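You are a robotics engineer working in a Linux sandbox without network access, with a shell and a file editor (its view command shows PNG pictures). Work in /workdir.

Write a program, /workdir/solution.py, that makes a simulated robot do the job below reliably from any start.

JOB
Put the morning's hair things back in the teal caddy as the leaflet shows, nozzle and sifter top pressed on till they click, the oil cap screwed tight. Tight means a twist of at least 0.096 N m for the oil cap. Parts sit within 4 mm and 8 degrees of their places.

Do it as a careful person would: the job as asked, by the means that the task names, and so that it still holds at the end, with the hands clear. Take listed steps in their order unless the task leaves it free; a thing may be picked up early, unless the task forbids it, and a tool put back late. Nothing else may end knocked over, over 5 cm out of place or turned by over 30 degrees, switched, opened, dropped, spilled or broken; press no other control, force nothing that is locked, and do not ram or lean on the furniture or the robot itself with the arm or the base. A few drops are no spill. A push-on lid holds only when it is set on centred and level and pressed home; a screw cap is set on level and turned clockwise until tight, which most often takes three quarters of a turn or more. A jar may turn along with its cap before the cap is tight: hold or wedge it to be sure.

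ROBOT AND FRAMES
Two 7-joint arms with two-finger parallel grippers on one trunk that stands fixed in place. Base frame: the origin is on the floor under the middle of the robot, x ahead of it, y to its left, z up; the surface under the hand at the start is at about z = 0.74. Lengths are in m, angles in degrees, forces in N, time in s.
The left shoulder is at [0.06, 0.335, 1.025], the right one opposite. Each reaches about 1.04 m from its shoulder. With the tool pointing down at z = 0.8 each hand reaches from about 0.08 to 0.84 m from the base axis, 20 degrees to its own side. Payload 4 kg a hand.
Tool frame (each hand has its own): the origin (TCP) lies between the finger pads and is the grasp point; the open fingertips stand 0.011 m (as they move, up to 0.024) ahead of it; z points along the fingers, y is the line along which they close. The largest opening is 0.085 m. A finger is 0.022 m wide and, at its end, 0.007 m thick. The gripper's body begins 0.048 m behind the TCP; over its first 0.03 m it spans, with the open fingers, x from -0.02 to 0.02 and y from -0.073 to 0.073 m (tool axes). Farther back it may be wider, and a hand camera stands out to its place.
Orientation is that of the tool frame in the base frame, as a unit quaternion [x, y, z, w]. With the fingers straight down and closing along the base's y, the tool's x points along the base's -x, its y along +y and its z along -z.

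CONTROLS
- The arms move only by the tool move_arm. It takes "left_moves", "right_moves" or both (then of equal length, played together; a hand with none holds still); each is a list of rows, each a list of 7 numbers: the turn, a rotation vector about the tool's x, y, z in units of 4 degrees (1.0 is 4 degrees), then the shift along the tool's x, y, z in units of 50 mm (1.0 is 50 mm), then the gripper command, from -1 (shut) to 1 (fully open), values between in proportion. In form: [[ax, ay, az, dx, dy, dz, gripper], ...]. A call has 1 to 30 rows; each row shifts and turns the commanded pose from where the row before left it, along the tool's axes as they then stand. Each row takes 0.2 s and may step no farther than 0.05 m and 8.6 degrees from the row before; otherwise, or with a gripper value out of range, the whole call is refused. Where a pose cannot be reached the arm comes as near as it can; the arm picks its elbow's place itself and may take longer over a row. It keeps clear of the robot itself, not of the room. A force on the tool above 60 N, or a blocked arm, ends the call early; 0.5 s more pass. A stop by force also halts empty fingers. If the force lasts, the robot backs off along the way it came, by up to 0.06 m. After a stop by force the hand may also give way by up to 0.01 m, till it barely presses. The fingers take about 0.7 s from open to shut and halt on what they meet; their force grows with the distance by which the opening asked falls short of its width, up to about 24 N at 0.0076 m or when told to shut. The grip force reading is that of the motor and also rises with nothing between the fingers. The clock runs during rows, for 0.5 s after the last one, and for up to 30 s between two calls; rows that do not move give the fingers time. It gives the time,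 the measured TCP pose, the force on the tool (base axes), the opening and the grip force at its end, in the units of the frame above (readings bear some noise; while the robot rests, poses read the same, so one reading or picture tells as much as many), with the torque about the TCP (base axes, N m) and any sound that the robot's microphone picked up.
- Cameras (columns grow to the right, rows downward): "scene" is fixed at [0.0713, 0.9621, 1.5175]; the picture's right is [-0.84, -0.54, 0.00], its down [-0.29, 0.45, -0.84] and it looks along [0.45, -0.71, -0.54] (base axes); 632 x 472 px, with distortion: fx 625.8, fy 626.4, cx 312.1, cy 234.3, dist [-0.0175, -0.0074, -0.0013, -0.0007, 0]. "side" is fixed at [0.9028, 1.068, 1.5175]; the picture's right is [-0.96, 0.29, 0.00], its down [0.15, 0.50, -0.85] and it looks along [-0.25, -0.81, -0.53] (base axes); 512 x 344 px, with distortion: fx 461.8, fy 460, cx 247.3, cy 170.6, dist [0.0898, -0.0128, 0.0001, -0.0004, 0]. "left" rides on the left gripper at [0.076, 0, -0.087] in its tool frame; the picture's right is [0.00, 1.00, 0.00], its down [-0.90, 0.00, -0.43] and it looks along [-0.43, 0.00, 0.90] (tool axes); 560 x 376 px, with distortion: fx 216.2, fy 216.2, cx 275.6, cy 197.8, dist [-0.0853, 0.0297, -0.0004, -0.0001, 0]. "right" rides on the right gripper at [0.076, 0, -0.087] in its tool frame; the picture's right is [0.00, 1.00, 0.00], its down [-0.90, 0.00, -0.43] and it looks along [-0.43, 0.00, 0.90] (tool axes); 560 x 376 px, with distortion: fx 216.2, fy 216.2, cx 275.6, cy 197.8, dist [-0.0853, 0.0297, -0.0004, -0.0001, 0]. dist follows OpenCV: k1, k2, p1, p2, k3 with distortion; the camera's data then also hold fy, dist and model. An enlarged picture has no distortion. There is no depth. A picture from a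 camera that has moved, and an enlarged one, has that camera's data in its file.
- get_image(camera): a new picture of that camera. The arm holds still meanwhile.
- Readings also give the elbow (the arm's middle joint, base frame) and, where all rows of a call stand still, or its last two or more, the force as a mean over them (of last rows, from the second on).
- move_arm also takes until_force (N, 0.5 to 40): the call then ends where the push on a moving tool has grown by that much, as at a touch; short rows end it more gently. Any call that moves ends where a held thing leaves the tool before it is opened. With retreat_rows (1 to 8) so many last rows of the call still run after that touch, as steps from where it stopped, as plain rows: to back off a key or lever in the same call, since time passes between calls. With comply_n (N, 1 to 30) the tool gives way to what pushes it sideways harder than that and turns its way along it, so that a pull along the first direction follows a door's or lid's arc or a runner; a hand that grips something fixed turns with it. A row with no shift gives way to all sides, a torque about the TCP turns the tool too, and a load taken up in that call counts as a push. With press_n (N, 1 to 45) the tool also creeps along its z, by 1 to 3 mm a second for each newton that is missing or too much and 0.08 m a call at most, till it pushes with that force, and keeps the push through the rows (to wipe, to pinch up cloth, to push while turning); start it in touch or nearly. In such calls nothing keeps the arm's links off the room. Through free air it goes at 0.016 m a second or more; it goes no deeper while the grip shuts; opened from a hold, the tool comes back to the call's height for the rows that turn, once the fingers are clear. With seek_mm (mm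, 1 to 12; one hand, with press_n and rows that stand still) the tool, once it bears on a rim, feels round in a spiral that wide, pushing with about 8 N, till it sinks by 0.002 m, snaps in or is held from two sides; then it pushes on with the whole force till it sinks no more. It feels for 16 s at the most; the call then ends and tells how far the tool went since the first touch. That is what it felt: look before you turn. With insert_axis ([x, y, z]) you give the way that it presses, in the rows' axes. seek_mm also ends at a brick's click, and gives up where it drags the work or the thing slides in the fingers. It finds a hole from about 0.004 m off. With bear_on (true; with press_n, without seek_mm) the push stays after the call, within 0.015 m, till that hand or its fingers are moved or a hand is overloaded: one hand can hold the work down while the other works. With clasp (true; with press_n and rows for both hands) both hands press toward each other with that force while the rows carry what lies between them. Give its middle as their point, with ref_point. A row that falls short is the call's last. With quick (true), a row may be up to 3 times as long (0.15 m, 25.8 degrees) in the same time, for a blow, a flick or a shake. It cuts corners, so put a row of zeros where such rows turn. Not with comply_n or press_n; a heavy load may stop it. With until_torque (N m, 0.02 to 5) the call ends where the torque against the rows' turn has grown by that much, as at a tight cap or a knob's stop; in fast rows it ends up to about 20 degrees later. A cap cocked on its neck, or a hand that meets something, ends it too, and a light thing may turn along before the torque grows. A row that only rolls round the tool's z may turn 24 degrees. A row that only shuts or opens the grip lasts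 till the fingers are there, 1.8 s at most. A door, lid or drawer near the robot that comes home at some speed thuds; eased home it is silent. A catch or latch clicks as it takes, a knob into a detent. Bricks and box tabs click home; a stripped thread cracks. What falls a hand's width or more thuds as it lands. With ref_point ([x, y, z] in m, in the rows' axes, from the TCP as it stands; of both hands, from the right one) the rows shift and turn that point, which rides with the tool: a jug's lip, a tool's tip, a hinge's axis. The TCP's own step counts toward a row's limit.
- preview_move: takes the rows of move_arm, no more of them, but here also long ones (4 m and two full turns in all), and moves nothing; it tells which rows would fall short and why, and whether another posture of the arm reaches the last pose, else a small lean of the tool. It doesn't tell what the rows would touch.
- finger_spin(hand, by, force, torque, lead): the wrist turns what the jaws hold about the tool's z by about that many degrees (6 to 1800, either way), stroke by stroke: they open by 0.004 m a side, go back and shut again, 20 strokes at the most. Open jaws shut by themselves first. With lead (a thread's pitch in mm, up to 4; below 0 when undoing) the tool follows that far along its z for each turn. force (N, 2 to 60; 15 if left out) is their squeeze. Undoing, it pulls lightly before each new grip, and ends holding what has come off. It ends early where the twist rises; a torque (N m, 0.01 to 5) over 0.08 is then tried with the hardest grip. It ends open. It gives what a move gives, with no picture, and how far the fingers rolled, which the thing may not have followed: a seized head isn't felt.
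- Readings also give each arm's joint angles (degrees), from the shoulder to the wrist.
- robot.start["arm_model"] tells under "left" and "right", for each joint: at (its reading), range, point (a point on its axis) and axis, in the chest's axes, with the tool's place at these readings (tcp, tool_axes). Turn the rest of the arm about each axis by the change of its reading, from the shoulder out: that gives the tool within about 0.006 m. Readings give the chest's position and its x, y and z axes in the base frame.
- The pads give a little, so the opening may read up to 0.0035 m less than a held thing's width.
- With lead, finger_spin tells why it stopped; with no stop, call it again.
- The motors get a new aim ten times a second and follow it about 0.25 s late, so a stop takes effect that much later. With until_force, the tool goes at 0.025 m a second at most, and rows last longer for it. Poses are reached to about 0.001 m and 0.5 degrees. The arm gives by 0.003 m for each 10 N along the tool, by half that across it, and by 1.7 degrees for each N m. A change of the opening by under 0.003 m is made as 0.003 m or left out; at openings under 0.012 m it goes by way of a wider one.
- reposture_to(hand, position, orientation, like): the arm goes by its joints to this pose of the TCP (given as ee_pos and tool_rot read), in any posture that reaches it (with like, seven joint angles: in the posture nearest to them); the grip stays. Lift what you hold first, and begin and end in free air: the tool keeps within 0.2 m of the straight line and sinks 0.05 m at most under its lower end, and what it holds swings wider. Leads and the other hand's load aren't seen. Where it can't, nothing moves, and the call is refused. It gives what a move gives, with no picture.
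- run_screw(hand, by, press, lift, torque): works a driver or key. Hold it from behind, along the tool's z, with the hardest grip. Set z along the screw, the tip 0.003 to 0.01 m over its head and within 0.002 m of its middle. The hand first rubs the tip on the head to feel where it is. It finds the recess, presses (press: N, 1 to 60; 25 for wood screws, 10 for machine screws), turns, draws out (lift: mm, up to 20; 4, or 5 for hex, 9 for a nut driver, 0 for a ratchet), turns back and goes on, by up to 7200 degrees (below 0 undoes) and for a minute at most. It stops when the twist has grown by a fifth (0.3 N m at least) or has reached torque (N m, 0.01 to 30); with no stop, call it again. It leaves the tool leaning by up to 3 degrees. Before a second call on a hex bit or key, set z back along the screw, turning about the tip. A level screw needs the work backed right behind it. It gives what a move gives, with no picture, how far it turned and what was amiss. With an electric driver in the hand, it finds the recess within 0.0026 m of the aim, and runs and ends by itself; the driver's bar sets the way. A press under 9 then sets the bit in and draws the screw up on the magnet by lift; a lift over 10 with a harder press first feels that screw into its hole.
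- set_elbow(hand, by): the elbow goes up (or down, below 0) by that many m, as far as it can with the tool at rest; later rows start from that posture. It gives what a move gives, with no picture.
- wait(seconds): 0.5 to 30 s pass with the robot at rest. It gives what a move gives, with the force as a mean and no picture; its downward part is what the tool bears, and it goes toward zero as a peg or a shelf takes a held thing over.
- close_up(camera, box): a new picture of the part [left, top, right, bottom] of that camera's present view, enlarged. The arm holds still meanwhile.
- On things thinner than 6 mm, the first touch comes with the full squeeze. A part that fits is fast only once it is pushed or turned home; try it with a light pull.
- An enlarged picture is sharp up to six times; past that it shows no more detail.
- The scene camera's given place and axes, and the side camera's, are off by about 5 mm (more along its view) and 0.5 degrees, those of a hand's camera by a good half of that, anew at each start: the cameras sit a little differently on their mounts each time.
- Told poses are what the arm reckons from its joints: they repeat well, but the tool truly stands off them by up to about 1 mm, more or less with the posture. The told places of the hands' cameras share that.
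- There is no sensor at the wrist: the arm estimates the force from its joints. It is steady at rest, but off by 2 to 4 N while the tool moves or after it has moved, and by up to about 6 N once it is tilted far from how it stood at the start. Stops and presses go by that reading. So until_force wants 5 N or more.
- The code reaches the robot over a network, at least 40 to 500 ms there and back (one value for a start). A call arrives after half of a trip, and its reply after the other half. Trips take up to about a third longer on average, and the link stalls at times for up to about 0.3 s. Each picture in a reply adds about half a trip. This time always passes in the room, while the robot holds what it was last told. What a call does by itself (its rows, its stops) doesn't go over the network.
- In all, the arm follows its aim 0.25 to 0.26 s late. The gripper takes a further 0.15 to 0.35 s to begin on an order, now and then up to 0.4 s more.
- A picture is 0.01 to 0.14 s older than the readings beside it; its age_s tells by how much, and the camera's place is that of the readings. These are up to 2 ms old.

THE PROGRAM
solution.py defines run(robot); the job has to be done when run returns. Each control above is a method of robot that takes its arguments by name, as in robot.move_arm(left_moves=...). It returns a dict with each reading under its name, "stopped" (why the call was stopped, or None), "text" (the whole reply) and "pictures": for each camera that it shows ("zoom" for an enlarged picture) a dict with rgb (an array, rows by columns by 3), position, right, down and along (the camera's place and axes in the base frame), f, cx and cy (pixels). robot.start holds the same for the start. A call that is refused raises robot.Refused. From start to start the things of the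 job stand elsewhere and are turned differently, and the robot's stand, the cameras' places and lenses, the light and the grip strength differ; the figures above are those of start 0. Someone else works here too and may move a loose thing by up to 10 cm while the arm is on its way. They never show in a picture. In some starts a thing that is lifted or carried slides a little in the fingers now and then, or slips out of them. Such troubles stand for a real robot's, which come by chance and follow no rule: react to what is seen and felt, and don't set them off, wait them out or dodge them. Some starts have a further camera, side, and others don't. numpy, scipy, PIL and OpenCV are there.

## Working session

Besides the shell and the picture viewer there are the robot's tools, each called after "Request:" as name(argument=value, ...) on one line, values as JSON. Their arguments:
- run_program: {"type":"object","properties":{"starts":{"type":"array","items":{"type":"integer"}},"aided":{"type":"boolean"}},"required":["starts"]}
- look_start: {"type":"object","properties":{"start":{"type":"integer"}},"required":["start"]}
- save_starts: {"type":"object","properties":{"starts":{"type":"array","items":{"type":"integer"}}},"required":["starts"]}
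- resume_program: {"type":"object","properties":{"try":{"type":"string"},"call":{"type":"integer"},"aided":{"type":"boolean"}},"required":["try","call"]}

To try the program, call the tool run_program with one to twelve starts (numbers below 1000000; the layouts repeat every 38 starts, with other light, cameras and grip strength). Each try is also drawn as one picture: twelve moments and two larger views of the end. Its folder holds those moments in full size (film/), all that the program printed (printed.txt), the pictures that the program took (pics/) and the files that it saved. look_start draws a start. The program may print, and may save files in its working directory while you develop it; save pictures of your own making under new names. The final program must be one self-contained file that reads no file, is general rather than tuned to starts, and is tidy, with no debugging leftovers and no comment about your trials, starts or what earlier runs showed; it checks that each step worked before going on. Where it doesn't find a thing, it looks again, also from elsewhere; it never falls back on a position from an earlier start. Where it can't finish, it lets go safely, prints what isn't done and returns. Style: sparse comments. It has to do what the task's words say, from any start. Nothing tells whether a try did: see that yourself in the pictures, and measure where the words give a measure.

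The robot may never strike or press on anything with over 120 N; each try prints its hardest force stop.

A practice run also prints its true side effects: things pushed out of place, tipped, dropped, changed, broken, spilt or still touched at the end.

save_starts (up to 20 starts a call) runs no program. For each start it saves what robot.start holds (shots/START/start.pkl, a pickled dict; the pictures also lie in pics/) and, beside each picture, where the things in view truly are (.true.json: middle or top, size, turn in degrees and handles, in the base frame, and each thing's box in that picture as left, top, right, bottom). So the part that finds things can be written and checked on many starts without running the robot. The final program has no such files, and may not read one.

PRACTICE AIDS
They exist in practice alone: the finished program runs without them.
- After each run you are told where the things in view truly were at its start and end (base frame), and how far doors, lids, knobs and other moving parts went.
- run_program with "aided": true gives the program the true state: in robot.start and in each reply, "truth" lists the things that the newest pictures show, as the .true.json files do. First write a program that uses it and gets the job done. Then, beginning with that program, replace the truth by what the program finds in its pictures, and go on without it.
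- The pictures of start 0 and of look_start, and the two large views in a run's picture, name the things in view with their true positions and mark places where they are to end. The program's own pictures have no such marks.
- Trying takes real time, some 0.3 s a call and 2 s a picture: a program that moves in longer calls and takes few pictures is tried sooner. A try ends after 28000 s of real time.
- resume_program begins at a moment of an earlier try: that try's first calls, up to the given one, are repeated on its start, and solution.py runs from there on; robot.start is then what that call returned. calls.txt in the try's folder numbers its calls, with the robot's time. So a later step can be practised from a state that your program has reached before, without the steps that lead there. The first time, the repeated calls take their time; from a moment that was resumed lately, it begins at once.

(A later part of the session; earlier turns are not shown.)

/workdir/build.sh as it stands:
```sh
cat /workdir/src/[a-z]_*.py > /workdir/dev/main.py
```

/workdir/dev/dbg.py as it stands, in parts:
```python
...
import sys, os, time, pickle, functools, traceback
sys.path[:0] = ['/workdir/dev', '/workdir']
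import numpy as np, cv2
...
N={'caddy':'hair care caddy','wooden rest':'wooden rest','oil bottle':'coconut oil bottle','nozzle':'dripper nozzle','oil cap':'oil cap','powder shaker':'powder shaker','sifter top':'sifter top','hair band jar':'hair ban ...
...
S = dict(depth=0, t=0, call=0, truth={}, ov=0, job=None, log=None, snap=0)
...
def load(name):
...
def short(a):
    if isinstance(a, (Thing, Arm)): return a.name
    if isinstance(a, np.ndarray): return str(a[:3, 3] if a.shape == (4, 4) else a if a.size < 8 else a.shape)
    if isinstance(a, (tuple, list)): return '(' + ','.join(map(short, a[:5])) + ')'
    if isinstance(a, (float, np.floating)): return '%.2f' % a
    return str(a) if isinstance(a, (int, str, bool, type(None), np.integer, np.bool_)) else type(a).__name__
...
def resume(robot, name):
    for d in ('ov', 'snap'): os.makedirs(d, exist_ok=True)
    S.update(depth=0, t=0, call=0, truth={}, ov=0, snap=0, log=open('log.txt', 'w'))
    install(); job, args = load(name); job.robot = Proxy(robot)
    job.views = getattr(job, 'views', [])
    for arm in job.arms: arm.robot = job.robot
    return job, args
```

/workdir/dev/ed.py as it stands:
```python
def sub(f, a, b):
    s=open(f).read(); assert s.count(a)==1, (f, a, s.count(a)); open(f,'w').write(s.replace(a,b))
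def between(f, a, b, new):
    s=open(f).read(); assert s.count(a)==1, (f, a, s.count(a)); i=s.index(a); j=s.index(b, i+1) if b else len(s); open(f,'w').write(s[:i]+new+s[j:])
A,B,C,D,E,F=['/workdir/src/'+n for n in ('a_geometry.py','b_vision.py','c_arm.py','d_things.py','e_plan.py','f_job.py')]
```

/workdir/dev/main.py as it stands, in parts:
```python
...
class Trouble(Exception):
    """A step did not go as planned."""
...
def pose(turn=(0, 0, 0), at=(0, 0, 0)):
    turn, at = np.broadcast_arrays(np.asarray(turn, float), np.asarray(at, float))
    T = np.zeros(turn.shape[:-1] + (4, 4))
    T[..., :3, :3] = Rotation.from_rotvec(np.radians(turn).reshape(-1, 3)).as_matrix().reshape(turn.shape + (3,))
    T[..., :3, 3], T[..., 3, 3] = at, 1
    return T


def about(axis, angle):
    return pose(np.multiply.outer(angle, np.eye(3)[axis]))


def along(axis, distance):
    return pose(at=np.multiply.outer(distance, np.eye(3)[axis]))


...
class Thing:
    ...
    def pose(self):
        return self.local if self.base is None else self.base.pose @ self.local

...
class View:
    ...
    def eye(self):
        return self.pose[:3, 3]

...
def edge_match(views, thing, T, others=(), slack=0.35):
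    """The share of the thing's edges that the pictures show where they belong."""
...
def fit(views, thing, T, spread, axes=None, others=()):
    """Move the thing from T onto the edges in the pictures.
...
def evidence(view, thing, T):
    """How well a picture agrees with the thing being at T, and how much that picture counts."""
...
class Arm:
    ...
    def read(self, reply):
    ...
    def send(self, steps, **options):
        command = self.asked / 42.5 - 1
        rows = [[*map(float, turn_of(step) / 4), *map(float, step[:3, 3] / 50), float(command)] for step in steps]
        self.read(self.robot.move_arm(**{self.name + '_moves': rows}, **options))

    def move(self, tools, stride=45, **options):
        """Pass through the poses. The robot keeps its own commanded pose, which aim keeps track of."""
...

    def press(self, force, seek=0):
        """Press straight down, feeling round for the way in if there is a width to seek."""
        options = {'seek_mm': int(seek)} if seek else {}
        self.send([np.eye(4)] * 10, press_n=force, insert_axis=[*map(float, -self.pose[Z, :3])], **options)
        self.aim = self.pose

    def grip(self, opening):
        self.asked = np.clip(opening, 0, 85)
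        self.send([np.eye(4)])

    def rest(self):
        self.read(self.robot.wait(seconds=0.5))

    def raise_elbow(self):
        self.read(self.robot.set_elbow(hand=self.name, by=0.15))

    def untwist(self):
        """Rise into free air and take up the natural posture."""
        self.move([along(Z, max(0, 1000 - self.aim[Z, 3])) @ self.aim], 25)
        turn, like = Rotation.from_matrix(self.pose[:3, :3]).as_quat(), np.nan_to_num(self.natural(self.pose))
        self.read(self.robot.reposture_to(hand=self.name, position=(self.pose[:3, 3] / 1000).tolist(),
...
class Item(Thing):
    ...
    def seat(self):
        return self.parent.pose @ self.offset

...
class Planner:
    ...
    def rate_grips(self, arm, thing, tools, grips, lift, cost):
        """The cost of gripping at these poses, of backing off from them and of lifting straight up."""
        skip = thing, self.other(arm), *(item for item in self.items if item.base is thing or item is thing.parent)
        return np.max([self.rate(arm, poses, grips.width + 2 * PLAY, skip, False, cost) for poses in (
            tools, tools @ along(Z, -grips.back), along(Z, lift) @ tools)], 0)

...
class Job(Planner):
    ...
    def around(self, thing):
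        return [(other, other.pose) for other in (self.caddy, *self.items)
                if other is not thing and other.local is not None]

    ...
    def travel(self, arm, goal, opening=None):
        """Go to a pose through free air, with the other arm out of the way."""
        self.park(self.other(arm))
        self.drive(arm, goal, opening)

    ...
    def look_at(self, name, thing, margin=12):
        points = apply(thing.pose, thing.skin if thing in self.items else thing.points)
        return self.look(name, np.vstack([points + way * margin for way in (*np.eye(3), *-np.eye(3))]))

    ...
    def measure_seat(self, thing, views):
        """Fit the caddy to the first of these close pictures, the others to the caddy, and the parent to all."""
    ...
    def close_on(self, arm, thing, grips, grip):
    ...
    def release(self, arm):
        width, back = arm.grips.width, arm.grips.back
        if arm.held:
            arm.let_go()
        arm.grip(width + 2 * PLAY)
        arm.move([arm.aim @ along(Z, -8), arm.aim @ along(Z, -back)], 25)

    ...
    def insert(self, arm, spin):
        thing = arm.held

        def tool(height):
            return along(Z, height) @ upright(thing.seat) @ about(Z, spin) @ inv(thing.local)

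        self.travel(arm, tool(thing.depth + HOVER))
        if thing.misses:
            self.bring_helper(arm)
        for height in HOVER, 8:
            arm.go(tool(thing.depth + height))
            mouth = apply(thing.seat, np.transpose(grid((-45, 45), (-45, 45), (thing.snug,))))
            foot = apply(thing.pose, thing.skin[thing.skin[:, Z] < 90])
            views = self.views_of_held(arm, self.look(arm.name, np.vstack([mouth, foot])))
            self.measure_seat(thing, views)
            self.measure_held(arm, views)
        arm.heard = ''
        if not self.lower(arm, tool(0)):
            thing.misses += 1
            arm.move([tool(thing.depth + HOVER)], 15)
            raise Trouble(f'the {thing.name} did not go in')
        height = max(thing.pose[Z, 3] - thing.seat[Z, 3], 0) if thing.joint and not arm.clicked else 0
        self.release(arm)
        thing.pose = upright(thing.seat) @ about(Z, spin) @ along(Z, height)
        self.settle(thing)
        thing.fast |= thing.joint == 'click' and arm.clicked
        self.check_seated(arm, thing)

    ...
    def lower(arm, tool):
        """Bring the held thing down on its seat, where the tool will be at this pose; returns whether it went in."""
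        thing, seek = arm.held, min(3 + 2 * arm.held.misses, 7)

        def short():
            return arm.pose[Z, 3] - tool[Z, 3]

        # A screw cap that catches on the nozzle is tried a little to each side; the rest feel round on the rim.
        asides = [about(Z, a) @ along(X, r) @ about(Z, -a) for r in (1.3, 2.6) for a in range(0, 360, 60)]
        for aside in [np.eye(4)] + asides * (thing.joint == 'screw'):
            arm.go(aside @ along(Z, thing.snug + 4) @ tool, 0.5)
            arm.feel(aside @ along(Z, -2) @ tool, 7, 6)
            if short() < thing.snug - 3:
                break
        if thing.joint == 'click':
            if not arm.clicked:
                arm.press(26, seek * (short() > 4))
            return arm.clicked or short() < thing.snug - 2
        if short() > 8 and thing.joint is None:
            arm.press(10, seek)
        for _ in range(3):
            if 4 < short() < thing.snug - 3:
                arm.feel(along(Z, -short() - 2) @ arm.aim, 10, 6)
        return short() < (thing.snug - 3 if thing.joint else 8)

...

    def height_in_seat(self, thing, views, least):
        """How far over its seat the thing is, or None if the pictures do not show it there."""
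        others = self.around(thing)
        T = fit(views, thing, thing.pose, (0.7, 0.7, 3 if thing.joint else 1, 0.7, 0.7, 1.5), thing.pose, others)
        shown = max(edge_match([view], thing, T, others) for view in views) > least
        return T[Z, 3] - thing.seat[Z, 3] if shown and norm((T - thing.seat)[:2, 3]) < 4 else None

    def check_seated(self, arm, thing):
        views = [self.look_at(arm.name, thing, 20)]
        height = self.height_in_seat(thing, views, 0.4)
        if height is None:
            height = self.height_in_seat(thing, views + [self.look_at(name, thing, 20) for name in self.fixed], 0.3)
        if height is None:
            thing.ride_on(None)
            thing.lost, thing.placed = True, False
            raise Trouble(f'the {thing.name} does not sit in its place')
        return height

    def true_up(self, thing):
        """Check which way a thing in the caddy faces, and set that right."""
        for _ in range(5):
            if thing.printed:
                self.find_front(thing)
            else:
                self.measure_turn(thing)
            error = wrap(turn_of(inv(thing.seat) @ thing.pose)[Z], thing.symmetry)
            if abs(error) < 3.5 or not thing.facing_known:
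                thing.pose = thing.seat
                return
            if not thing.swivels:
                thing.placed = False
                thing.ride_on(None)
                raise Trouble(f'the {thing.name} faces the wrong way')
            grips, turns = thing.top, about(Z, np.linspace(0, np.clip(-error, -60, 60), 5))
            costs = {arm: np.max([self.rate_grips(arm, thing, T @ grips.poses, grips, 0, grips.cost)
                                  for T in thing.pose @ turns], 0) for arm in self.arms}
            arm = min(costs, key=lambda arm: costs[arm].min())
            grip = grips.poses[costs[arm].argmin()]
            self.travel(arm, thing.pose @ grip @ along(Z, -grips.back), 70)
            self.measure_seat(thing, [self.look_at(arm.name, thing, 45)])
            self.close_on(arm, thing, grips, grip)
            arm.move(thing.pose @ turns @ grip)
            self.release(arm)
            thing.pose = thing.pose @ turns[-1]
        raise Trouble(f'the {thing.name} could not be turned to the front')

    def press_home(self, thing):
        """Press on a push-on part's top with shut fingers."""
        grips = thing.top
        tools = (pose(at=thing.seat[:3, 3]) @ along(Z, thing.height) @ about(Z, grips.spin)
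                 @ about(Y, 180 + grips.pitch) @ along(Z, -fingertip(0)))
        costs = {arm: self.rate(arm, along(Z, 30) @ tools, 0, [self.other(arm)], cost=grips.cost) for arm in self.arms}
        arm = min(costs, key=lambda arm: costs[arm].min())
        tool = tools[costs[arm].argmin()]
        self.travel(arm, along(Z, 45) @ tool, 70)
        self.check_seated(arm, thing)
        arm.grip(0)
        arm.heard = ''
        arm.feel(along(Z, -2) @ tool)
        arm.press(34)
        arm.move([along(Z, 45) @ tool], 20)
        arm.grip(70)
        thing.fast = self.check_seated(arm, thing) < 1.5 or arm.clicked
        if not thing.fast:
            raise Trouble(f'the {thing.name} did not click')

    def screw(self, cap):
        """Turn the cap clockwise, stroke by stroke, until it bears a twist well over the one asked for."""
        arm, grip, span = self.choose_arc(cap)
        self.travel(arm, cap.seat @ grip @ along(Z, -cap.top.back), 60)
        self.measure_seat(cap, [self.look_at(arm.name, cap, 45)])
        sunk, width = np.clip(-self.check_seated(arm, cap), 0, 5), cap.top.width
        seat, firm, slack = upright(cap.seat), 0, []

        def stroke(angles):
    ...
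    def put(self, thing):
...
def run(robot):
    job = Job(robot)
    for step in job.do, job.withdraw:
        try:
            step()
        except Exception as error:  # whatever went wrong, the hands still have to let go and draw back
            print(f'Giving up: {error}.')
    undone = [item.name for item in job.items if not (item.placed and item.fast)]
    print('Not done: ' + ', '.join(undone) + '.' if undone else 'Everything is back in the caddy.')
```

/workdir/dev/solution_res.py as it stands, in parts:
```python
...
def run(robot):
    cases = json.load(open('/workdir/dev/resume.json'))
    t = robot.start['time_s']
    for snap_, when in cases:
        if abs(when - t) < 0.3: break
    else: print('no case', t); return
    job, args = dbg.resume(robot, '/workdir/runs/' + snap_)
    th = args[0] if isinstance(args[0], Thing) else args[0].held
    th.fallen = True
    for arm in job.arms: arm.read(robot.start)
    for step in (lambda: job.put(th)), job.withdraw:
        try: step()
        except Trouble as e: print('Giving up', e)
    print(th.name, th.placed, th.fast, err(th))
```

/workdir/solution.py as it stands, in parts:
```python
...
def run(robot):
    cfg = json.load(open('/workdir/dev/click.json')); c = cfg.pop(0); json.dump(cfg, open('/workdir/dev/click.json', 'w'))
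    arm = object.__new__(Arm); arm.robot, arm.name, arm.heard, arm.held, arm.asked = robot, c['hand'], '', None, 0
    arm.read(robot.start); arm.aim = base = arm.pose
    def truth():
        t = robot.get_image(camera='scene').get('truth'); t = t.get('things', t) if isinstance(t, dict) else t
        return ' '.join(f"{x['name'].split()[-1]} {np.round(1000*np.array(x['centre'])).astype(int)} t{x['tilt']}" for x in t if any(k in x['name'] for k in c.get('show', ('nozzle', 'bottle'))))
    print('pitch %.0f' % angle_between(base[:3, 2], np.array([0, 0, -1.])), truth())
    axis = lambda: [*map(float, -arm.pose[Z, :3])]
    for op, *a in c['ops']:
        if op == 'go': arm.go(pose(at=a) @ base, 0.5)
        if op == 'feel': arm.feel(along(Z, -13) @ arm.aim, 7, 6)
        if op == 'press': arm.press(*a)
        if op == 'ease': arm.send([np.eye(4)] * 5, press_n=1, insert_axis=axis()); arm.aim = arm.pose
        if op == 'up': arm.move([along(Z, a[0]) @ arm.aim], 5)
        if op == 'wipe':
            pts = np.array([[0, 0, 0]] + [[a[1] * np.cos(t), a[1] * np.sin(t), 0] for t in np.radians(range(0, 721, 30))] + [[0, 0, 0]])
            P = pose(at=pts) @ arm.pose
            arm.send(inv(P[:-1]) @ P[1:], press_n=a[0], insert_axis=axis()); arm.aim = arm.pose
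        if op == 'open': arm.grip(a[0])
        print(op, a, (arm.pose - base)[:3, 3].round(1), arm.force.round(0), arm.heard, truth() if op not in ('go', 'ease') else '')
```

Request:
resume_program(try="029_start2012", call=100, aided=true)

```text
start 2012: the program ran to its end; ended at 136 s after 12 calls; force stops 0; side effects: hc dripper is still touched; picture: runs/039_start2012/film.png
truly, at the start (base frame, m): hair care caddy middle [0.659, 0.021, 0.774], turned -170.0 degrees; coconut oil bottle middle [0.437, 0.131, 0.794], turned 152.0 degrees; powder shaker middle [0.591, -0.161, 0.798], turned 129.0 degrees; hair band jar middle [0.605, -0.405, 0.769], turned -77.0 degrees; small hairbrush middle [0.623, -0.311, 0.752], turned -86.0 degrees; wide-tooth comb middle [0.586, 0.322, 0.759], turned -85.0 degrees; dripper nozzle middle [0.641, 0.205, 0.754], turned 35.0 degrees; oil cap middle [0.523, -0.106, 0.762], turned 112.0 degrees; sifter top middle [0.489, -0.252, 0.75], turned 126.0 degrees; wooden rest middle [0.588, 0.3, 0.748], turned -85.0 degrees
truly, at the end (base frame, m): hair care caddy middle [0.659, 0.021, 0.774], turned -170.0 degrees; coconut oil bottle middle [0.733, 0.066, 0.822], turned -170.0 degrees; powder shaker middle [0.591, -0.161, 0.798], turned 129.0 degrees; hair band jar middle [0.605, -0.405, 0.769], turned -77.0 degrees; small hairbrush middle [0.623, -0.311, 0.752], turned -86.0 degrees; wide-tooth comb middle [0.586, 0.322, 0.759], turned -85.0 degrees; dripper nozzle middle [0.736, 0.065, 0.888], turned -12.0 degrees; oil cap middle [0.523, -0.106, 0.762], turned 112.0 degrees; sifter top middle [0.489, -0.252, 0.75], turned 126.0 degrees; caddy leaflet middle [0.916, -0.004, 0.873],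 turned -91.0 degrees; wooden rest middle [0.588, 0.3, 0.748], turned -85.0 degrees; heater lead middle [0.681, 0.425, 0.743]; small heated roller middle [0.728, 0.46, 0.771], turned 90.0 degrees; large heated roller middle [0.658, 0.46, 0.771], turned 90.0 degrees; medium heated roller middle [0.588, 0.46, 0.771], turned 90.0 degrees
pitch 7 bottle [735  66 808] t0 nozzle [737  65 882] t2
feel [] [ 0.  -0.8 -6.4] [-2.  1.  1.]  bottle [735  65 808] t0 nozzle [737  65 875] t5
press [14] [ 1.9 -1.3 -8.5] [-3.  1. 14.]  bottle [735  65 808] t0 nozzle [738  64 873] t12
wipe [14, 2.5] [ 2.4 -1.8 -9.2] [-2.  1. 14.]  bottle [735  65 808] t0 nozzle [739  64 873] t14
press [26] [  2.9  -2.1 -11.5] [-4.  1. 27.]  bottle [736  65 808] t0 nozzle [739  64 873] t15
ease [] [  0.7  -1.3 -11.2] [-0. -1.  3.]  
up [15] [ 0.7 -0.3  3.4] [-1.  1. -0.]  bottle [733  66 822] t1 nozzle [736  65 888] t15
```

Request:
resume_program(try="029_start2012", call=100, aided=true)

```text
start 2012: the program ran to its end; ended at 135 s after 14 calls; force stops 0; side effects: hc dripper is still touched; picture: runs/040_start2012/film.png
truly, at the start (base frame, m): hair care caddy middle [0.659, 0.021, 0.774], turned -170.0 degrees; coconut oil bottle middle [0.437, 0.131, 0.794], turned 152.0 degrees; powder shaker middle [0.591, -0.161, 0.798], turned 129.0 degrees; hair band jar middle [0.605, -0.405, 0.769], turned -77.0 degrees; small hairbrush middle [0.623, -0.311, 0.752], turned -86.0 degrees; wide-tooth comb middle [0.586, 0.322, 0.759], turned -85.0 degrees; dripper nozzle middle [0.641, 0.205, 0.754], turned 35.0 degrees; oil cap middle [0.523, -0.106, 0.762], turned 112.0 degrees; sifter top middle [0.489, -0.252, 0.75], turned 126.0 degrees; wooden rest middle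 [0.588, 0.3, 0.748], turned -85.0 degrees
truly, at the end (base frame, m): hair care caddy middle [0.659, 0.021, 0.774], turned -170.0 degrees; coconut oil bottle middle [0.736, 0.065, 0.808], turned -170.0 degrees; powder shaker middle [0.591, -0.161, 0.798], turned 129.0 degrees; hair band jar middle [0.605, -0.405, 0.769], turned -77.0 degrees; small hairbrush middle [0.623, -0.311, 0.752], turned -86.0 degrees; wide-tooth comb middle [0.586, 0.322, 0.759], turned -85.0 degrees; dripper nozzle middle [0.737, 0.065, 0.87], turned -12.0 degrees; oil cap middle [0.523, -0.106, 0.762], turned 112.0 degrees; sifter top middle [0.489, -0.252, 0.75], turned 126.0 degrees; caddy leaflet middle [0.916, -0.004, 0.873], turned -91.0 degrees; wooden rest middle [0.588, 0.3, 0.748], turned -85.0 degrees; heater lead middle [0.681, 0.425, 0.743]; small heated roller middle [0.728, 0.46, 0.771], turned 90.0 degrees; large heated roller middle [0.658, 0.46, 0.771], turned 90.0 degrees; medium heated roller middle [0.588, 0.46, 0.771], turned 90.0 degrees
pitch 7 bottle [735  66 808] t0 nozzle [737  65 882] t2
go [-2, 0, 0] [-1.3  0.5  0.1] [-2.  1.  0.]  
feel [] [-1.1  0.4 -6. ] [-2.  1.  1.]  bottle [735  66 808] t0 nozzle [736  66 875] t2
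press [10] [-0.8 -0.3 -7.9] [-3.  2.  9.]  bottle [735  66 808] t0 nozzle [736  65 874] t3
press [13] [ 0.3 -0.8 -9.2] [-3.  1. 13.]  bottle [735  66 808] t0 nozzle [737  65 873] t8
press [16] [ 0.5 -1.  -9.6] [-2.  2. 17.]  bottle [735  66 808] t0 nozzle [737  65 873] t10
press [26] [  0.6  -0.9 -16. ] [-6.  3. 23.] snap bottle [736  65 808] t0 nozzle [737  65 870] t4
```

Request:
resume_program(try="029_start2012", call=100, aided=true)

```text
start 2012: the program ran to its end; ended at 135 s after 15 calls; force stops 0; side effects: hc dripper is still touched; picture: runs/041_start2012/film.png
truly, at the start (base frame, m): hair care caddy middle [0.659, 0.021, 0.774], turned -170.0 degrees; coconut oil bottle middle [0.437, 0.131, 0.794], turned 152.0 degrees; powder shaker middle [0.591, -0.161, 0.798], turned 129.0 degrees; hair band jar middle [0.605, -0.405, 0.769], turned -77.0 degrees; small hairbrush middle [0.623, -0.311, 0.752], turned -86.0 degrees; wide-tooth comb middle [0.586, 0.322, 0.759], turned -85.0 degrees; dripper nozzle middle [0.641, 0.205, 0.754], turned 35.0 degrees; oil cap middle [0.523, -0.106, 0.762], turned 112.0 degrees; sifter top middle [0.489, -0.252, 0.75], turned 126.0 degrees; wooden rest middle [0.588, 0.3, 0.748], turned -85.0 degrees
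truly, at the end (base frame, m): hair care caddy middle [0.659, 0.021, 0.774], turned -170.0 degrees; coconut oil bottle middle [0.735, 0.066, 0.824], turned -170.0 degrees; powder shaker middle [0.591, -0.161, 0.798], turned 129.0 degrees; hair band jar middle [0.605, -0.405, 0.769], turned -77.0 degrees; small hairbrush middle [0.623, -0.311, 0.752], turned -86.0 degrees; wide-tooth comb middle [0.586, 0.322, 0.759], turned -85.0 degrees; dripper nozzle middle [0.737, 0.065, 0.886], turned -13.0 degrees; oil cap middle [0.523, -0.106, 0.762], turned 112.0 degrees; sifter top middle [0.489, -0.252, 0.75], turned 126.0 degrees; caddy leaflet middle [0.916, -0.004, 0.873], turned -91.0 degrees; wooden rest middle [0.588, 0.3, 0.748], turned -85.0 degrees; heater lead middle [0.681, 0.425, 0.743]; small heated roller middle [0.728, 0.46, 0.771], turned 90.0 degrees; large heated roller middle [0.658, 0.46, 0.771], turned 90.0 degrees; medium heated roller middle [0.588, 0.46, 0.771], turned 90.0 degrees
pitch 7 bottle [735  66 808] t0 nozzle [737  65 882] t2
feel [] [ 0.  -0.8 -6.4] [-2.  1.  1.]  bottle [735  65 808] t0 nozzle [737  65 875] t5
press [26] [  3.   -2.  -11.5] [-6.  3. 25.]  bottle [736  65 808] t0 nozzle [739  64 873] t15
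ease [] [  1.6  -1.2 -11.4] [-1.  1.  3.]  
open [17] [  0.   -0.6 -13. ] [-1.  0.  2.]  bottle [734  66 808] t0 nozzle [737  66 874] t12
open [0] [  0.8  -1.7 -11.8] [-1. -1.  4.]  bottle [735  65 808] t0 nozzle [737  64 874] t8
press [26] [  2.5  -1.4 -16.2] [-8.  4. 26.] snap bottle [737  64 809] t2 nozzle [739  64 870] t4
ease [] [  1.4  -0.5 -16.1] [0. 1. 2.] snap 
up [15] [ 1.  -0.4 -0.3] [-1.  0. -0.] snap bottle [735  66 824] t2 nozzle [737  65 886] t4
```

```bash
cd /workdir; PYTHONPATH=dev:$PYTHONPATH python - <<'E'
from ed import *
between(C,'''    def press(self, force, seek=0):''','''    def grip(self, opening):''','''    def press(self, force, seek=0):
        """Press straight down, feeling round within the width to seek, and ease off; returns the height reached."""
        down, options = [*map(float, -self.pose[Z, :3])], {'seek_mm': int(seek)} if seek else {}
        self.send([np.eye(4)] * 10, press_n=force, insert_axis=down, **options)
        height = self.pose[Z, 3]
        if self.force[Z] > 6:
            self.send([np.eye(4)] * 5, press_n=3, insert_axis=down)
        self.aim = self.pose
        return height

    def snap_in(self):
        """Press a gripped push-on part home. One that has gone in askew comes straight when the fingers let it."""
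        for _ in range(3):
            self.press(26)
            if self.clicked:
                break
            self.grip(self.width + 5)
            self.grip(0)

''')
sub(F,'''            if not arm.clicked:
                arm.press(26, seek * (short() > 4))
            return arm.clicked or short() < thing.snug - 2
''','''            on_rim = short() > 4 and not arm.clicked and arm.press(26, seek) - tool[Z, 3] > thing.snug - 1.2
            if on_rim and not arm.clicked:
                return False
            arm.snap_in()
            return True
''')
sub(F,'''        height = max(thing.pose[Z, 3] - thing.seat[Z, 3], 0) if thing.joint and not arm.clicked else 0
''','''        height = max(thing.pose[Z, 3] - thing.seat[Z, 3], 0) if thing.joint == 'screw' else 0
''')
between(F,'''    def height_in_seat(self, thing, views, least):''','''    def check_seated(self, arm, thing):''','''    def height_in_seat(self, thing, views, least):
        """How far over its seat the thing is, or None if its edges and its colour do not show it there."""
        others = self.around(thing)
        askew = 5 if thing.joint == 'click' and not thing.fast else 0.7
        T = fit(views, thing, thing.pose, (0.7, 0.7, 3 if thing.joint else 1, askew, askew, 1.5), thing.pose, others)
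        shown = any(edge_match([view], thing, T, others) > least and evidence(view, thing, T)[0] > 0.15
                    for view in views)
        return T[Z, 3] - thing.seat[Z, 3] if shown and norm((T - thing.seat)[:2, 3]) < 4 else None

''')
between(F,'''            grips, turns = thing.top, about(Z, np.linspace''','''            arm.move(thing.pose @ turns @ grip)''','''            turns = about(Z, np.linspace(0, np.clip(-error, -60, 60), 5))
            arm, grip = self.grip_in_seat(thing, turns)
''')
sub(F,'''    def true_up(self, thing):
''','''    def grip_in_seat(self, thing, turns):
        """Grip a thing in the caddy so that it can be given these turns; returns the hand and its grip."""
        grips = thing.top
        costs = {arm: np.max([self.rate_grips(arm, thing, T @ grips.poses, grips, 0, grips.cost)
                              for T in thing.pose @ turns], 0) for arm in self.arms}
        arm = min(costs, key=lambda arm: costs[arm].min())
        grip = grips.poses[costs[arm].argmin()]
        self.travel(arm, thing.pose @ grip @ along(Z, -grips.back), 70)
        self.measure_seat(thing, [self.look_at(arm.name, thing, 45)])
        self.check_seated(arm, thing)
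        arm.heard = ''
        self.close_on(arm, thing, grips, grip)
        return arm, grip

    def true_up(self, thing):
''')
between(F,'''    def press_home(self, thing):''','''    def screw(self, cap):''','''    def press_home(self, thing):
        """Take a new grip on a push-on part that has not clicked, and press again."""
        thing.pose = thing.seat @ along(Z, 2)
        arm, _ = self.grip_in_seat(thing, [np.eye(4)])
        self.shunned.append((arm, arm.pose))
        arm.snap_in()
        self.release(arm)
        thing.pose, thing.fast = thing.seat, arm.clicked
        self.check_seated(arm, thing)
        if not thing.fast:
            raise Trouble(f'the {thing.name} did not click')

''')
E
sh build.sh; cat > dev/solution_off.py <<'E'
import sys, json
sys.path[:0] = ['/workdir/dev']
import dbg, main
from dbg import *
def run(robot):
    cfg = json.load(open('/workdir/dev/off.json')); c = cfg.pop(0); json.dump(cfg, open('/workdir/dev/off.json', 'w'))
    job, args = dbg.resume(robot, '/workdir/runs/' + c['snap'])
    th = args[0] if isinstance(args[0], Thing) else args[0].held
    for arm in job.arms: arm.read(robot.start)
    lower, offs = Job.lower, [c.get('off', [0, 0])]
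    Job.lower = staticmethod(lambda arm, tool: lower(arm, pose(at=[*(offs.pop() if offs else (0, 0)), 0]) @ tool))
    if c.get('skip'):
        snap_in, n = Arm.snap_in, [1]
        Arm.snap_in = lambda s: n.pop() if n else snap_in(s)
    try: job.put(th)
    except Trouble as e: print('Giving up', e)
    tr = S['truth']
    print(c, th.placed, th.fast, [(tr[N[x.name]]['centre'], tr[N[x.name]]['tilt']) for x in (th, th.parent)])
    print(' | '.join(l.split('>')[1].split('->')[0].split('insert_axis')[0][-12:].strip() + ('S' if 'seek_mm' in l else '') + (' SNAP' if 'snap' in l else '') for l in open('log.txt') if 'press_n' in l and 'press_n=3' not in l))
E
cp dev/solution_off.py solution.py; for r in 023_start74 023_start72 020_start28; do grep -m3 "choose_seat.*nozzle" runs/$r/log.txt | head -1| cut -c1-100; done
```

```text
 236.7 c143        choose_seat left nozzle snap/038_choose_seat.pkl
 144.2 c97         choose_seat left nozzle snap/025_choose_seat.pkl
 147.1 c101        choose_seat left nozzle snap/030_choose_seat.pkl
```

```bash
cd /workdir; grep "choose_seat.*nozzle" runs/023_start72/log.txt | cut -c1-100; for x in "023_start74 236.7" "020_start28 147.1" ; do set -- $x; grep " $2 s" runs/$1/calls.txt; done; grep -E " (21[0-9]|22[0-9])\.[0-9] s" runs/023_start72/calls.txt | tr '\n' ';'
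```

```text
 144.2 c97         choose_seat left nozzle snap/025_choose_seat.pkl
 215.8 c141        choose_seat right nozzle snap/034_choose_seat.pkl
141 236.7 s move_arm
98 147.1 s move_arm
140 210.2 s close_up;141 211.5 s move_arm;142 215.8 s move_arm;143 221.5 s move_arm;144 221.7 s close_up;145 221.9 s close_up;146 222.2 s close_up;147 224.2 s move_arm;148 224.3 s close_up;149 224.6 s close_up;150 224.9 s close_up;151 226.8 s move_arm;152 227.7 s move_arm;153 228.6 s move_arm;
```

```bash
cd /workdir; python - <<'E'
import json
a='023_start74/snap/038_choose_seat.pkl'; b='023_start72/snap/034_choose_seat.pkl'
json.dump([dict(snap=a,off=[2,0]),dict(snap=a,off=[1.5,-1.5],skip=1),dict(snap=a,off=[-2,2]),dict(snap=b),dict(snap=b,off=[2,0]),dict(snap=a,off=[5,0])],open('dev/off.json','w'))
E
```

```text
(no output)
```

Request:
resume_program(try="023_start74", call=141, aided=true)

```text
start 74: the program ran to its end; ended at 278 s after 16 calls; force stops 0; side effects: none; picture: runs/042_start74/film.png
truly, at the start (base frame, m): hair care caddy middle [0.659, 0.021, 0.774], turned -170.0 degrees; coconut oil bottle middle [0.437, 0.131, 0.794], turned 152.0 degrees; powder shaker middle [0.591, -0.161, 0.798], turned 129.0 degrees; hair band jar middle [0.605, -0.405, 0.769], turned -77.0 degrees; small hairbrush middle [0.623, -0.311, 0.752], turned -86.0 degrees; wide-tooth comb middle [0.586, 0.322, 0.759], turned -85.0 degrees; dripper nozzle middle [0.641, 0.205, 0.754], turned 35.0 degrees; oil cap middle [0.523, -0.106, 0.762], turned 112.0 degrees; sifter top middle [0.489, -0.252, 0.75], turned 126.0 degrees; wooden rest middle [0.588, 0.3, 0.748], turned -85.0 degrees; medium heated roller middle [0.588, 0.46, 0.771], turned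 90.0 degrees
truly, at the end (base frame, m): hair care caddy middle [0.659, 0.021, 0.774], turned -170.0 degrees; coconut oil bottle middle [0.735, 0.064, 0.808], turned 10.0 degrees; powder shaker middle [0.591, -0.161, 0.798], turned 129.0 degrees; hair band jar middle [0.605, -0.405, 0.769], turned -77.0 degrees; small hairbrush middle [0.623, -0.311, 0.752], turned -86.0 degrees; wide-tooth comb middle [0.586, 0.322, 0.759], turned -85.0 degrees; dripper nozzle middle [0.735, 0.064, 0.87], turned -121.0 degrees; oil cap middle [0.523, -0.106, 0.762], turned 112.0 degrees; sifter top middle [0.489, -0.252, 0.75], turned 126.0 degrees; caddy leaflet middle [0.916, -0.004, 0.873], turned -91.0 degrees; wooden rest middle [0.588, 0.3, 0.748], turned -85.0 degrees; heater lead middle [0.681, 0.425, 0.743]; small heated roller middle [0.728, 0.46, 0.771], turned 90.0 degrees; large heated roller middle [0.658, 0.46, 0.771], turned 90.0 degrees; medium heated roller middle [0.588, 0.46, 0.771], turned 90.0 degrees
{'snap': '023_start74/snap/038_choose_seat.pkl', 'off': [2, 0]} True True [([0.735, 0.064, 0.87], 1), ([0.735, 0.064, 0.808], 0)]
press_n=26S SNAP | press_n=26
```

Request:
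resume_program(try="023_start74", call=141, aided=true)

```text
start 74: the program ran to its end; ended at 260 s after 14 calls; force stops 0; side effects: none; picture: runs/043_start74/film.png
truly, at the start (base frame, m): hair care caddy middle [0.659, 0.021, 0.774], turned -170.0 degrees; coconut oil bottle middle [0.437, 0.131, 0.794], turned 152.0 degrees; powder shaker middle [0.591, -0.161, 0.798], turned 129.0 degrees; hair band jar middle [0.605, -0.405, 0.769], turned -77.0 degrees; small hairbrush middle [0.623, -0.311, 0.752], turned -86.0 degrees; wide-tooth comb middle [0.586, 0.322, 0.759], turned -85.0 degrees; dripper nozzle middle [0.641, 0.205, 0.754], turned 35.0 degrees; oil cap middle [0.523, -0.106, 0.762], turned 112.0 degrees; sifter top middle [0.489, -0.252, 0.75], turned 126.0 degrees; wooden rest middle [0.588, 0.3, 0.748], turned -85.0 degrees; medium heated roller middle [0.588, 0.46, 0.771], turned 90.0 degrees
truly, at the end (base frame, m): hair care caddy middle [0.659, 0.021, 0.774], turned -170.0 degrees; coconut oil bottle middle [0.735, 0.065, 0.808], turned 10.0 degrees; powder shaker middle [0.591, -0.161, 0.798], turned 129.0 degrees; hair band jar middle [0.605, -0.405, 0.769], turned -77.0 degrees; small hairbrush middle [0.623, -0.311, 0.752], turned -86.0 degrees; wide-tooth comb middle [0.586, 0.322, 0.759], turned -85.0 degrees; dripper nozzle middle [0.735, 0.064, 0.869], turned -120.0 degrees; oil cap middle [0.523, -0.106, 0.762], turned 112.0 degrees; sifter top middle [0.489, -0.252, 0.75], turned 126.0 degrees; caddy leaflet middle [0.916, -0.004, 0.873], turned -91.0 degrees; wooden rest middle [0.588, 0.3, 0.748], turned -85.0 degrees; heater lead middle [0.681, 0.425, 0.743]; small heated roller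 middle [0.728, 0.46, 0.771], turned 90.0 degrees; large heated roller middle [0.658, 0.46, 0.771], turned 90.0 degrees; medium heated roller middle [0.588, 0.46, 0.771], turned 90.0 degrees
{'snap': '023_start74/snap/038_choose_seat.pkl', 'off': [1.5, -1.5], 'skip': 1} True True [([0.735, 0.064, 0.869], 1), ([0.735, 0.065, 0.808], 0)]
press_n=26S SNAP
```

Request:
resume_program(try="023_start74", call=141, aided=true)

```text
start 74: the program ran to its end; ended at 322 s after 41 calls; force stops 0; side effects: none; picture: runs/044_start74/film.png
truly, at the start (base frame, m): hair care caddy middle [0.659, 0.021, 0.774], turned -170.0 degrees; coconut oil bottle middle [0.437, 0.131, 0.794], turned 152.0 degrees; powder shaker middle [0.591, -0.161, 0.798], turned 129.0 degrees; hair band jar middle [0.605, -0.405, 0.769], turned -77.0 degrees; small hairbrush middle [0.623, -0.311, 0.752], turned -86.0 degrees; wide-tooth comb middle [0.586, 0.322, 0.759], turned -85.0 degrees; dripper nozzle middle [0.641, 0.205, 0.754], turned 35.0 degrees; oil cap middle [0.523, -0.106, 0.762], turned 112.0 degrees; sifter top middle [0.489, -0.252, 0.75], turned 126.0 degrees; wooden rest middle [0.588, 0.3, 0.748], turned -85.0 degrees; medium heated roller middle [0.588, 0.46, 0.771], turned 90.0 degrees
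truly, at the end (base frame, m): hair care caddy middle [0.659, 0.021, 0.774], turned -170.0 degrees; coconut oil bottle middle [0.735, 0.065, 0.808], turned 11.0 degrees; powder shaker middle [0.591, -0.161, 0.798], turned 129.0 degrees; hair band jar middle [0.605, -0.405, 0.769], turned -77.0 degrees; small hairbrush middle [0.623, -0.311, 0.752], turned -86.0 degrees; wide-tooth comb middle [0.586, 0.322, 0.759], turned -85.0 degrees; dripper nozzle middle [0.735, 0.065, 0.87], turned -121.0 degrees; oil cap middle [0.523, -0.106, 0.762], turned 112.0 degrees; sifter top middle [0.489, -0.252, 0.75], turned 126.0 degrees; caddy leaflet middle [0.916, -0.004, 0.873], turned -91.0 degrees; wooden rest middle [0.588, 0.3, 0.748], turned -85.0 degrees; heater lead middle [0.681, 0.425, 0.743]; small heated roller middle [0.728, 0.46, 0.771], turned 90.0 degrees; large heated roller middle [0.658, 0.46, 0.771], turned 90.0 degrees
{'snap': '023_start74/snap/038_choose_seat.pkl', 'off': [-2, 2]} True True [([0.735, 0.065, 0.87], 2), ([0.735, 0.065, 0.808], 0)]
press_n=26S | press_n=26 | press_n=26 | press_n=26 | press_n=26 SNAP
```

Request:
resume_program(try="023_start72", call=142, aided=true)

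```text
start 72: the program ran to its end; ended at 254 s after 18 calls; force stops 0; side effects: none; picture: runs/045_start72/film.png
truly, at the start (base frame, m): hair care caddy middle [0.711, 0.026, 0.774], turned -122.0 degrees; coconut oil bottle middle [0.511, -0.054, 0.794], turned 82.0 degrees; powder shaker middle [0.699, -0.364, 0.798], turned 93.0 degrees; hair band jar middle [0.793, -0.202, 0.769], turned -29.0 degrees; small hairbrush middle [0.677, -0.285, 0.752], turned -93.0 degrees; wide-tooth comb middle [0.611, 0.333, 0.759], turned -85.0 degrees; dripper nozzle middle [0.79, 0.261, 0.754], turned 110.0 degrees; oil cap middle [0.744, 0.229, 0.762], turned -79.0 degrees; sifter top middle [0.578, -0.175, 0.75], turned -160.0 degrees; wooden rest middle [0.612, 0.31, 0.748], turned -85.0 degrees
truly, at the end (base frame, m): hair care caddy middle [0.711, 0.026, 0.774], turned -122.0 degrees; coconut oil bottle middle [0.729, 0.111, 0.808], turned 58.0 degrees; powder shaker middle [0.699, -0.364, 0.798], turned 93.0 degrees; hair band jar middle [0.793, -0.202, 0.769], turned -29.0 degrees; small hairbrush middle [0.677, -0.285, 0.752], turned -93.0 degrees; wide-tooth comb middle [0.611, 0.333, 0.759], turned -85.0 degrees; dripper nozzle middle [0.729, 0.111, 0.869], turned 105.0 degrees; oil cap middle [0.744, 0.229, 0.762], turned -79.0 degrees; sifter top middle [0.578, -0.175, 0.75], turned -160.0 degrees; caddy leaflet middle [0.955, 0.132, 0.873], turned -87.0 degrees; wooden rest middle [0.612, 0.31, 0.748], turned -85.0 degrees; heater lead middle [0.731, 0.475, 0.743]; large heated roller middle [0.708, 0.51, 0.771], turned 90.0 degrees
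{'snap': '023_start72/snap/034_choose_seat.pkl'} True True [([0.729, 0.111, 0.869], 0), ([0.729, 0.111, 0.808], 0)]
press_n=26S SNAP | press_n=26
```

Request:
resume_program(try="023_start72", call=142, aided=true)

```text
start 72: the program ran to its end; ended at 246 s after 17 calls; force stops 0; side effects: none; picture: runs/046_start72/film.png
truly, at the start (base frame, m): hair care caddy middle [0.711, 0.026, 0.774], turned -122.0 degrees; coconut oil bottle middle [0.511, -0.054, 0.794], turned 82.0 degrees; powder shaker middle [0.699, -0.364, 0.798], turned 93.0 degrees; hair band jar middle [0.793, -0.202, 0.769], turned -29.0 degrees; small hairbrush middle [0.677, -0.285, 0.752], turned -93.0 degrees; wide-tooth comb middle [0.611, 0.333, 0.759], turned -85.0 degrees; dripper nozzle middle [0.79, 0.261, 0.754], turned 110.0 degrees; oil cap middle [0.744, 0.229, 0.762], turned -79.0 degrees; sifter top middle [0.578, -0.175, 0.75], turned -160.0 degrees; wooden rest middle [0.612, 0.31, 0.748], turned -85.0 degrees
truly, at the end (base frame, m): hair care caddy middle [0.711, 0.026, 0.774], turned -122.0 degrees; coconut oil bottle middle [0.728, 0.11, 0.808], turned 58.0 degrees; powder shaker middle [0.699, -0.364, 0.798], turned 93.0 degrees; hair band jar middle [0.793, -0.202, 0.769], turned -29.0 degrees; small hairbrush middle [0.677, -0.285, 0.752], turned -93.0 degrees; wide-tooth comb middle [0.611, 0.333, 0.759], turned -85.0 degrees; dripper nozzle middle [0.728, 0.11, 0.869], turned 81.0 degrees; oil cap middle [0.744, 0.229, 0.762], turned -79.0 degrees; sifter top middle [0.578, -0.175, 0.75], turned -160.0 degrees; caddy leaflet middle [0.955, 0.132, 0.873], turned -87.0 degrees; wooden rest middle [0.612, 0.31, 0.748],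 turned -85.0 degrees; heater lead middle [0.731, 0.475, 0.743]; large heated roller middle [0.708, 0.51, 0.771], turned 90.0 degrees; small heated roller middle [0.778, 0.51, 0.771], turned 90.0 degrees; medium heated roller middle [0.638, 0.51, 0.771], turned 90.0 degrees
{'snap': '023_start72/snap/034_choose_seat.pkl', 'off': [2, 0]} True True [([0.728, 0.11, 0.869], 0), ([0.728, 0.11, 0.808], 0)]
press_n=26S SNAP | press_n=26
```

Request:
resume_program(try="023_start74", call=141, aided=true)

```text
start 74: the program ran to its end; ended at 324 s after 38 calls; force stops 0; side effects: none; picture: runs/047_start74/film.png
truly, at the start (base frame, m): hair care caddy middle [0.659, 0.021, 0.774], turned -170.0 degrees; coconut oil bottle middle [0.437, 0.131, 0.794], turned 152.0 degrees; powder shaker middle [0.591, -0.161, 0.798], turned 129.0 degrees; hair band jar middle [0.605, -0.405, 0.769], turned -77.0 degrees; small hairbrush middle [0.623, -0.311, 0.752], turned -86.0 degrees; wide-tooth comb middle [0.586, 0.322, 0.759], turned -85.0 degrees; dripper nozzle middle [0.641, 0.205, 0.754], turned 35.0 degrees; oil cap middle [0.523, -0.106, 0.762], turned 112.0 degrees; sifter top middle [0.489, -0.252, 0.75], turned 126.0 degrees; wooden rest middle [0.588, 0.3, 0.748], turned -85.0 degrees; medium heated roller middle [0.588, 0.46, 0.771], turned 90.0 degrees
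truly, at the end (base frame, m): hair care caddy middle [0.659, 0.021, 0.774], turned -170.0 degrees; coconut oil bottle middle [0.735, 0.065, 0.808], turned 10.0 degrees; powder shaker middle [0.591, -0.161, 0.798], turned 129.0 degrees; hair band jar middle [0.605, -0.405, 0.769], turned -77.0 degrees; small hairbrush middle [0.623, -0.311, 0.752], turned -86.0 degrees; wide-tooth comb middle [0.586, 0.322, 0.759], turned -85.0 degrees; dripper nozzle middle [0.735, 0.065, 0.87], turned -120.0 degrees; oil cap middle [0.523, -0.106, 0.762], turned 112.0 degrees; sifter top middle [0.489, -0.252, 0.75], turned 126.0 degrees; caddy leaflet middle [0.916, -0.004, 0.873], turned -91.0 degrees; wooden rest middle [0.588, 0.3, 0.748], turned -85.0 degrees; heater lead middle [0.681, 0.425, 0.743]; small heated roller middle [0.728, 0.46, 0.771], turned 90.0 degrees; large heated roller middle [0.658, 0.46, 0.771], turned 90.0 degrees; medium heated roller middle [0.588, 0.46, 0.771], turned 90.0 degrees
Trouble: the nozzle did not go in.
{'snap': '023_start74/snap/038_choose_seat.pkl', 'off': [5, 0]} True True [([0.735, 0.065, 0.87], 1), ([0.735, 0.065, 0.808], 0)]
press_n=26S | press_n=26S SNAP | press_n=26
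```

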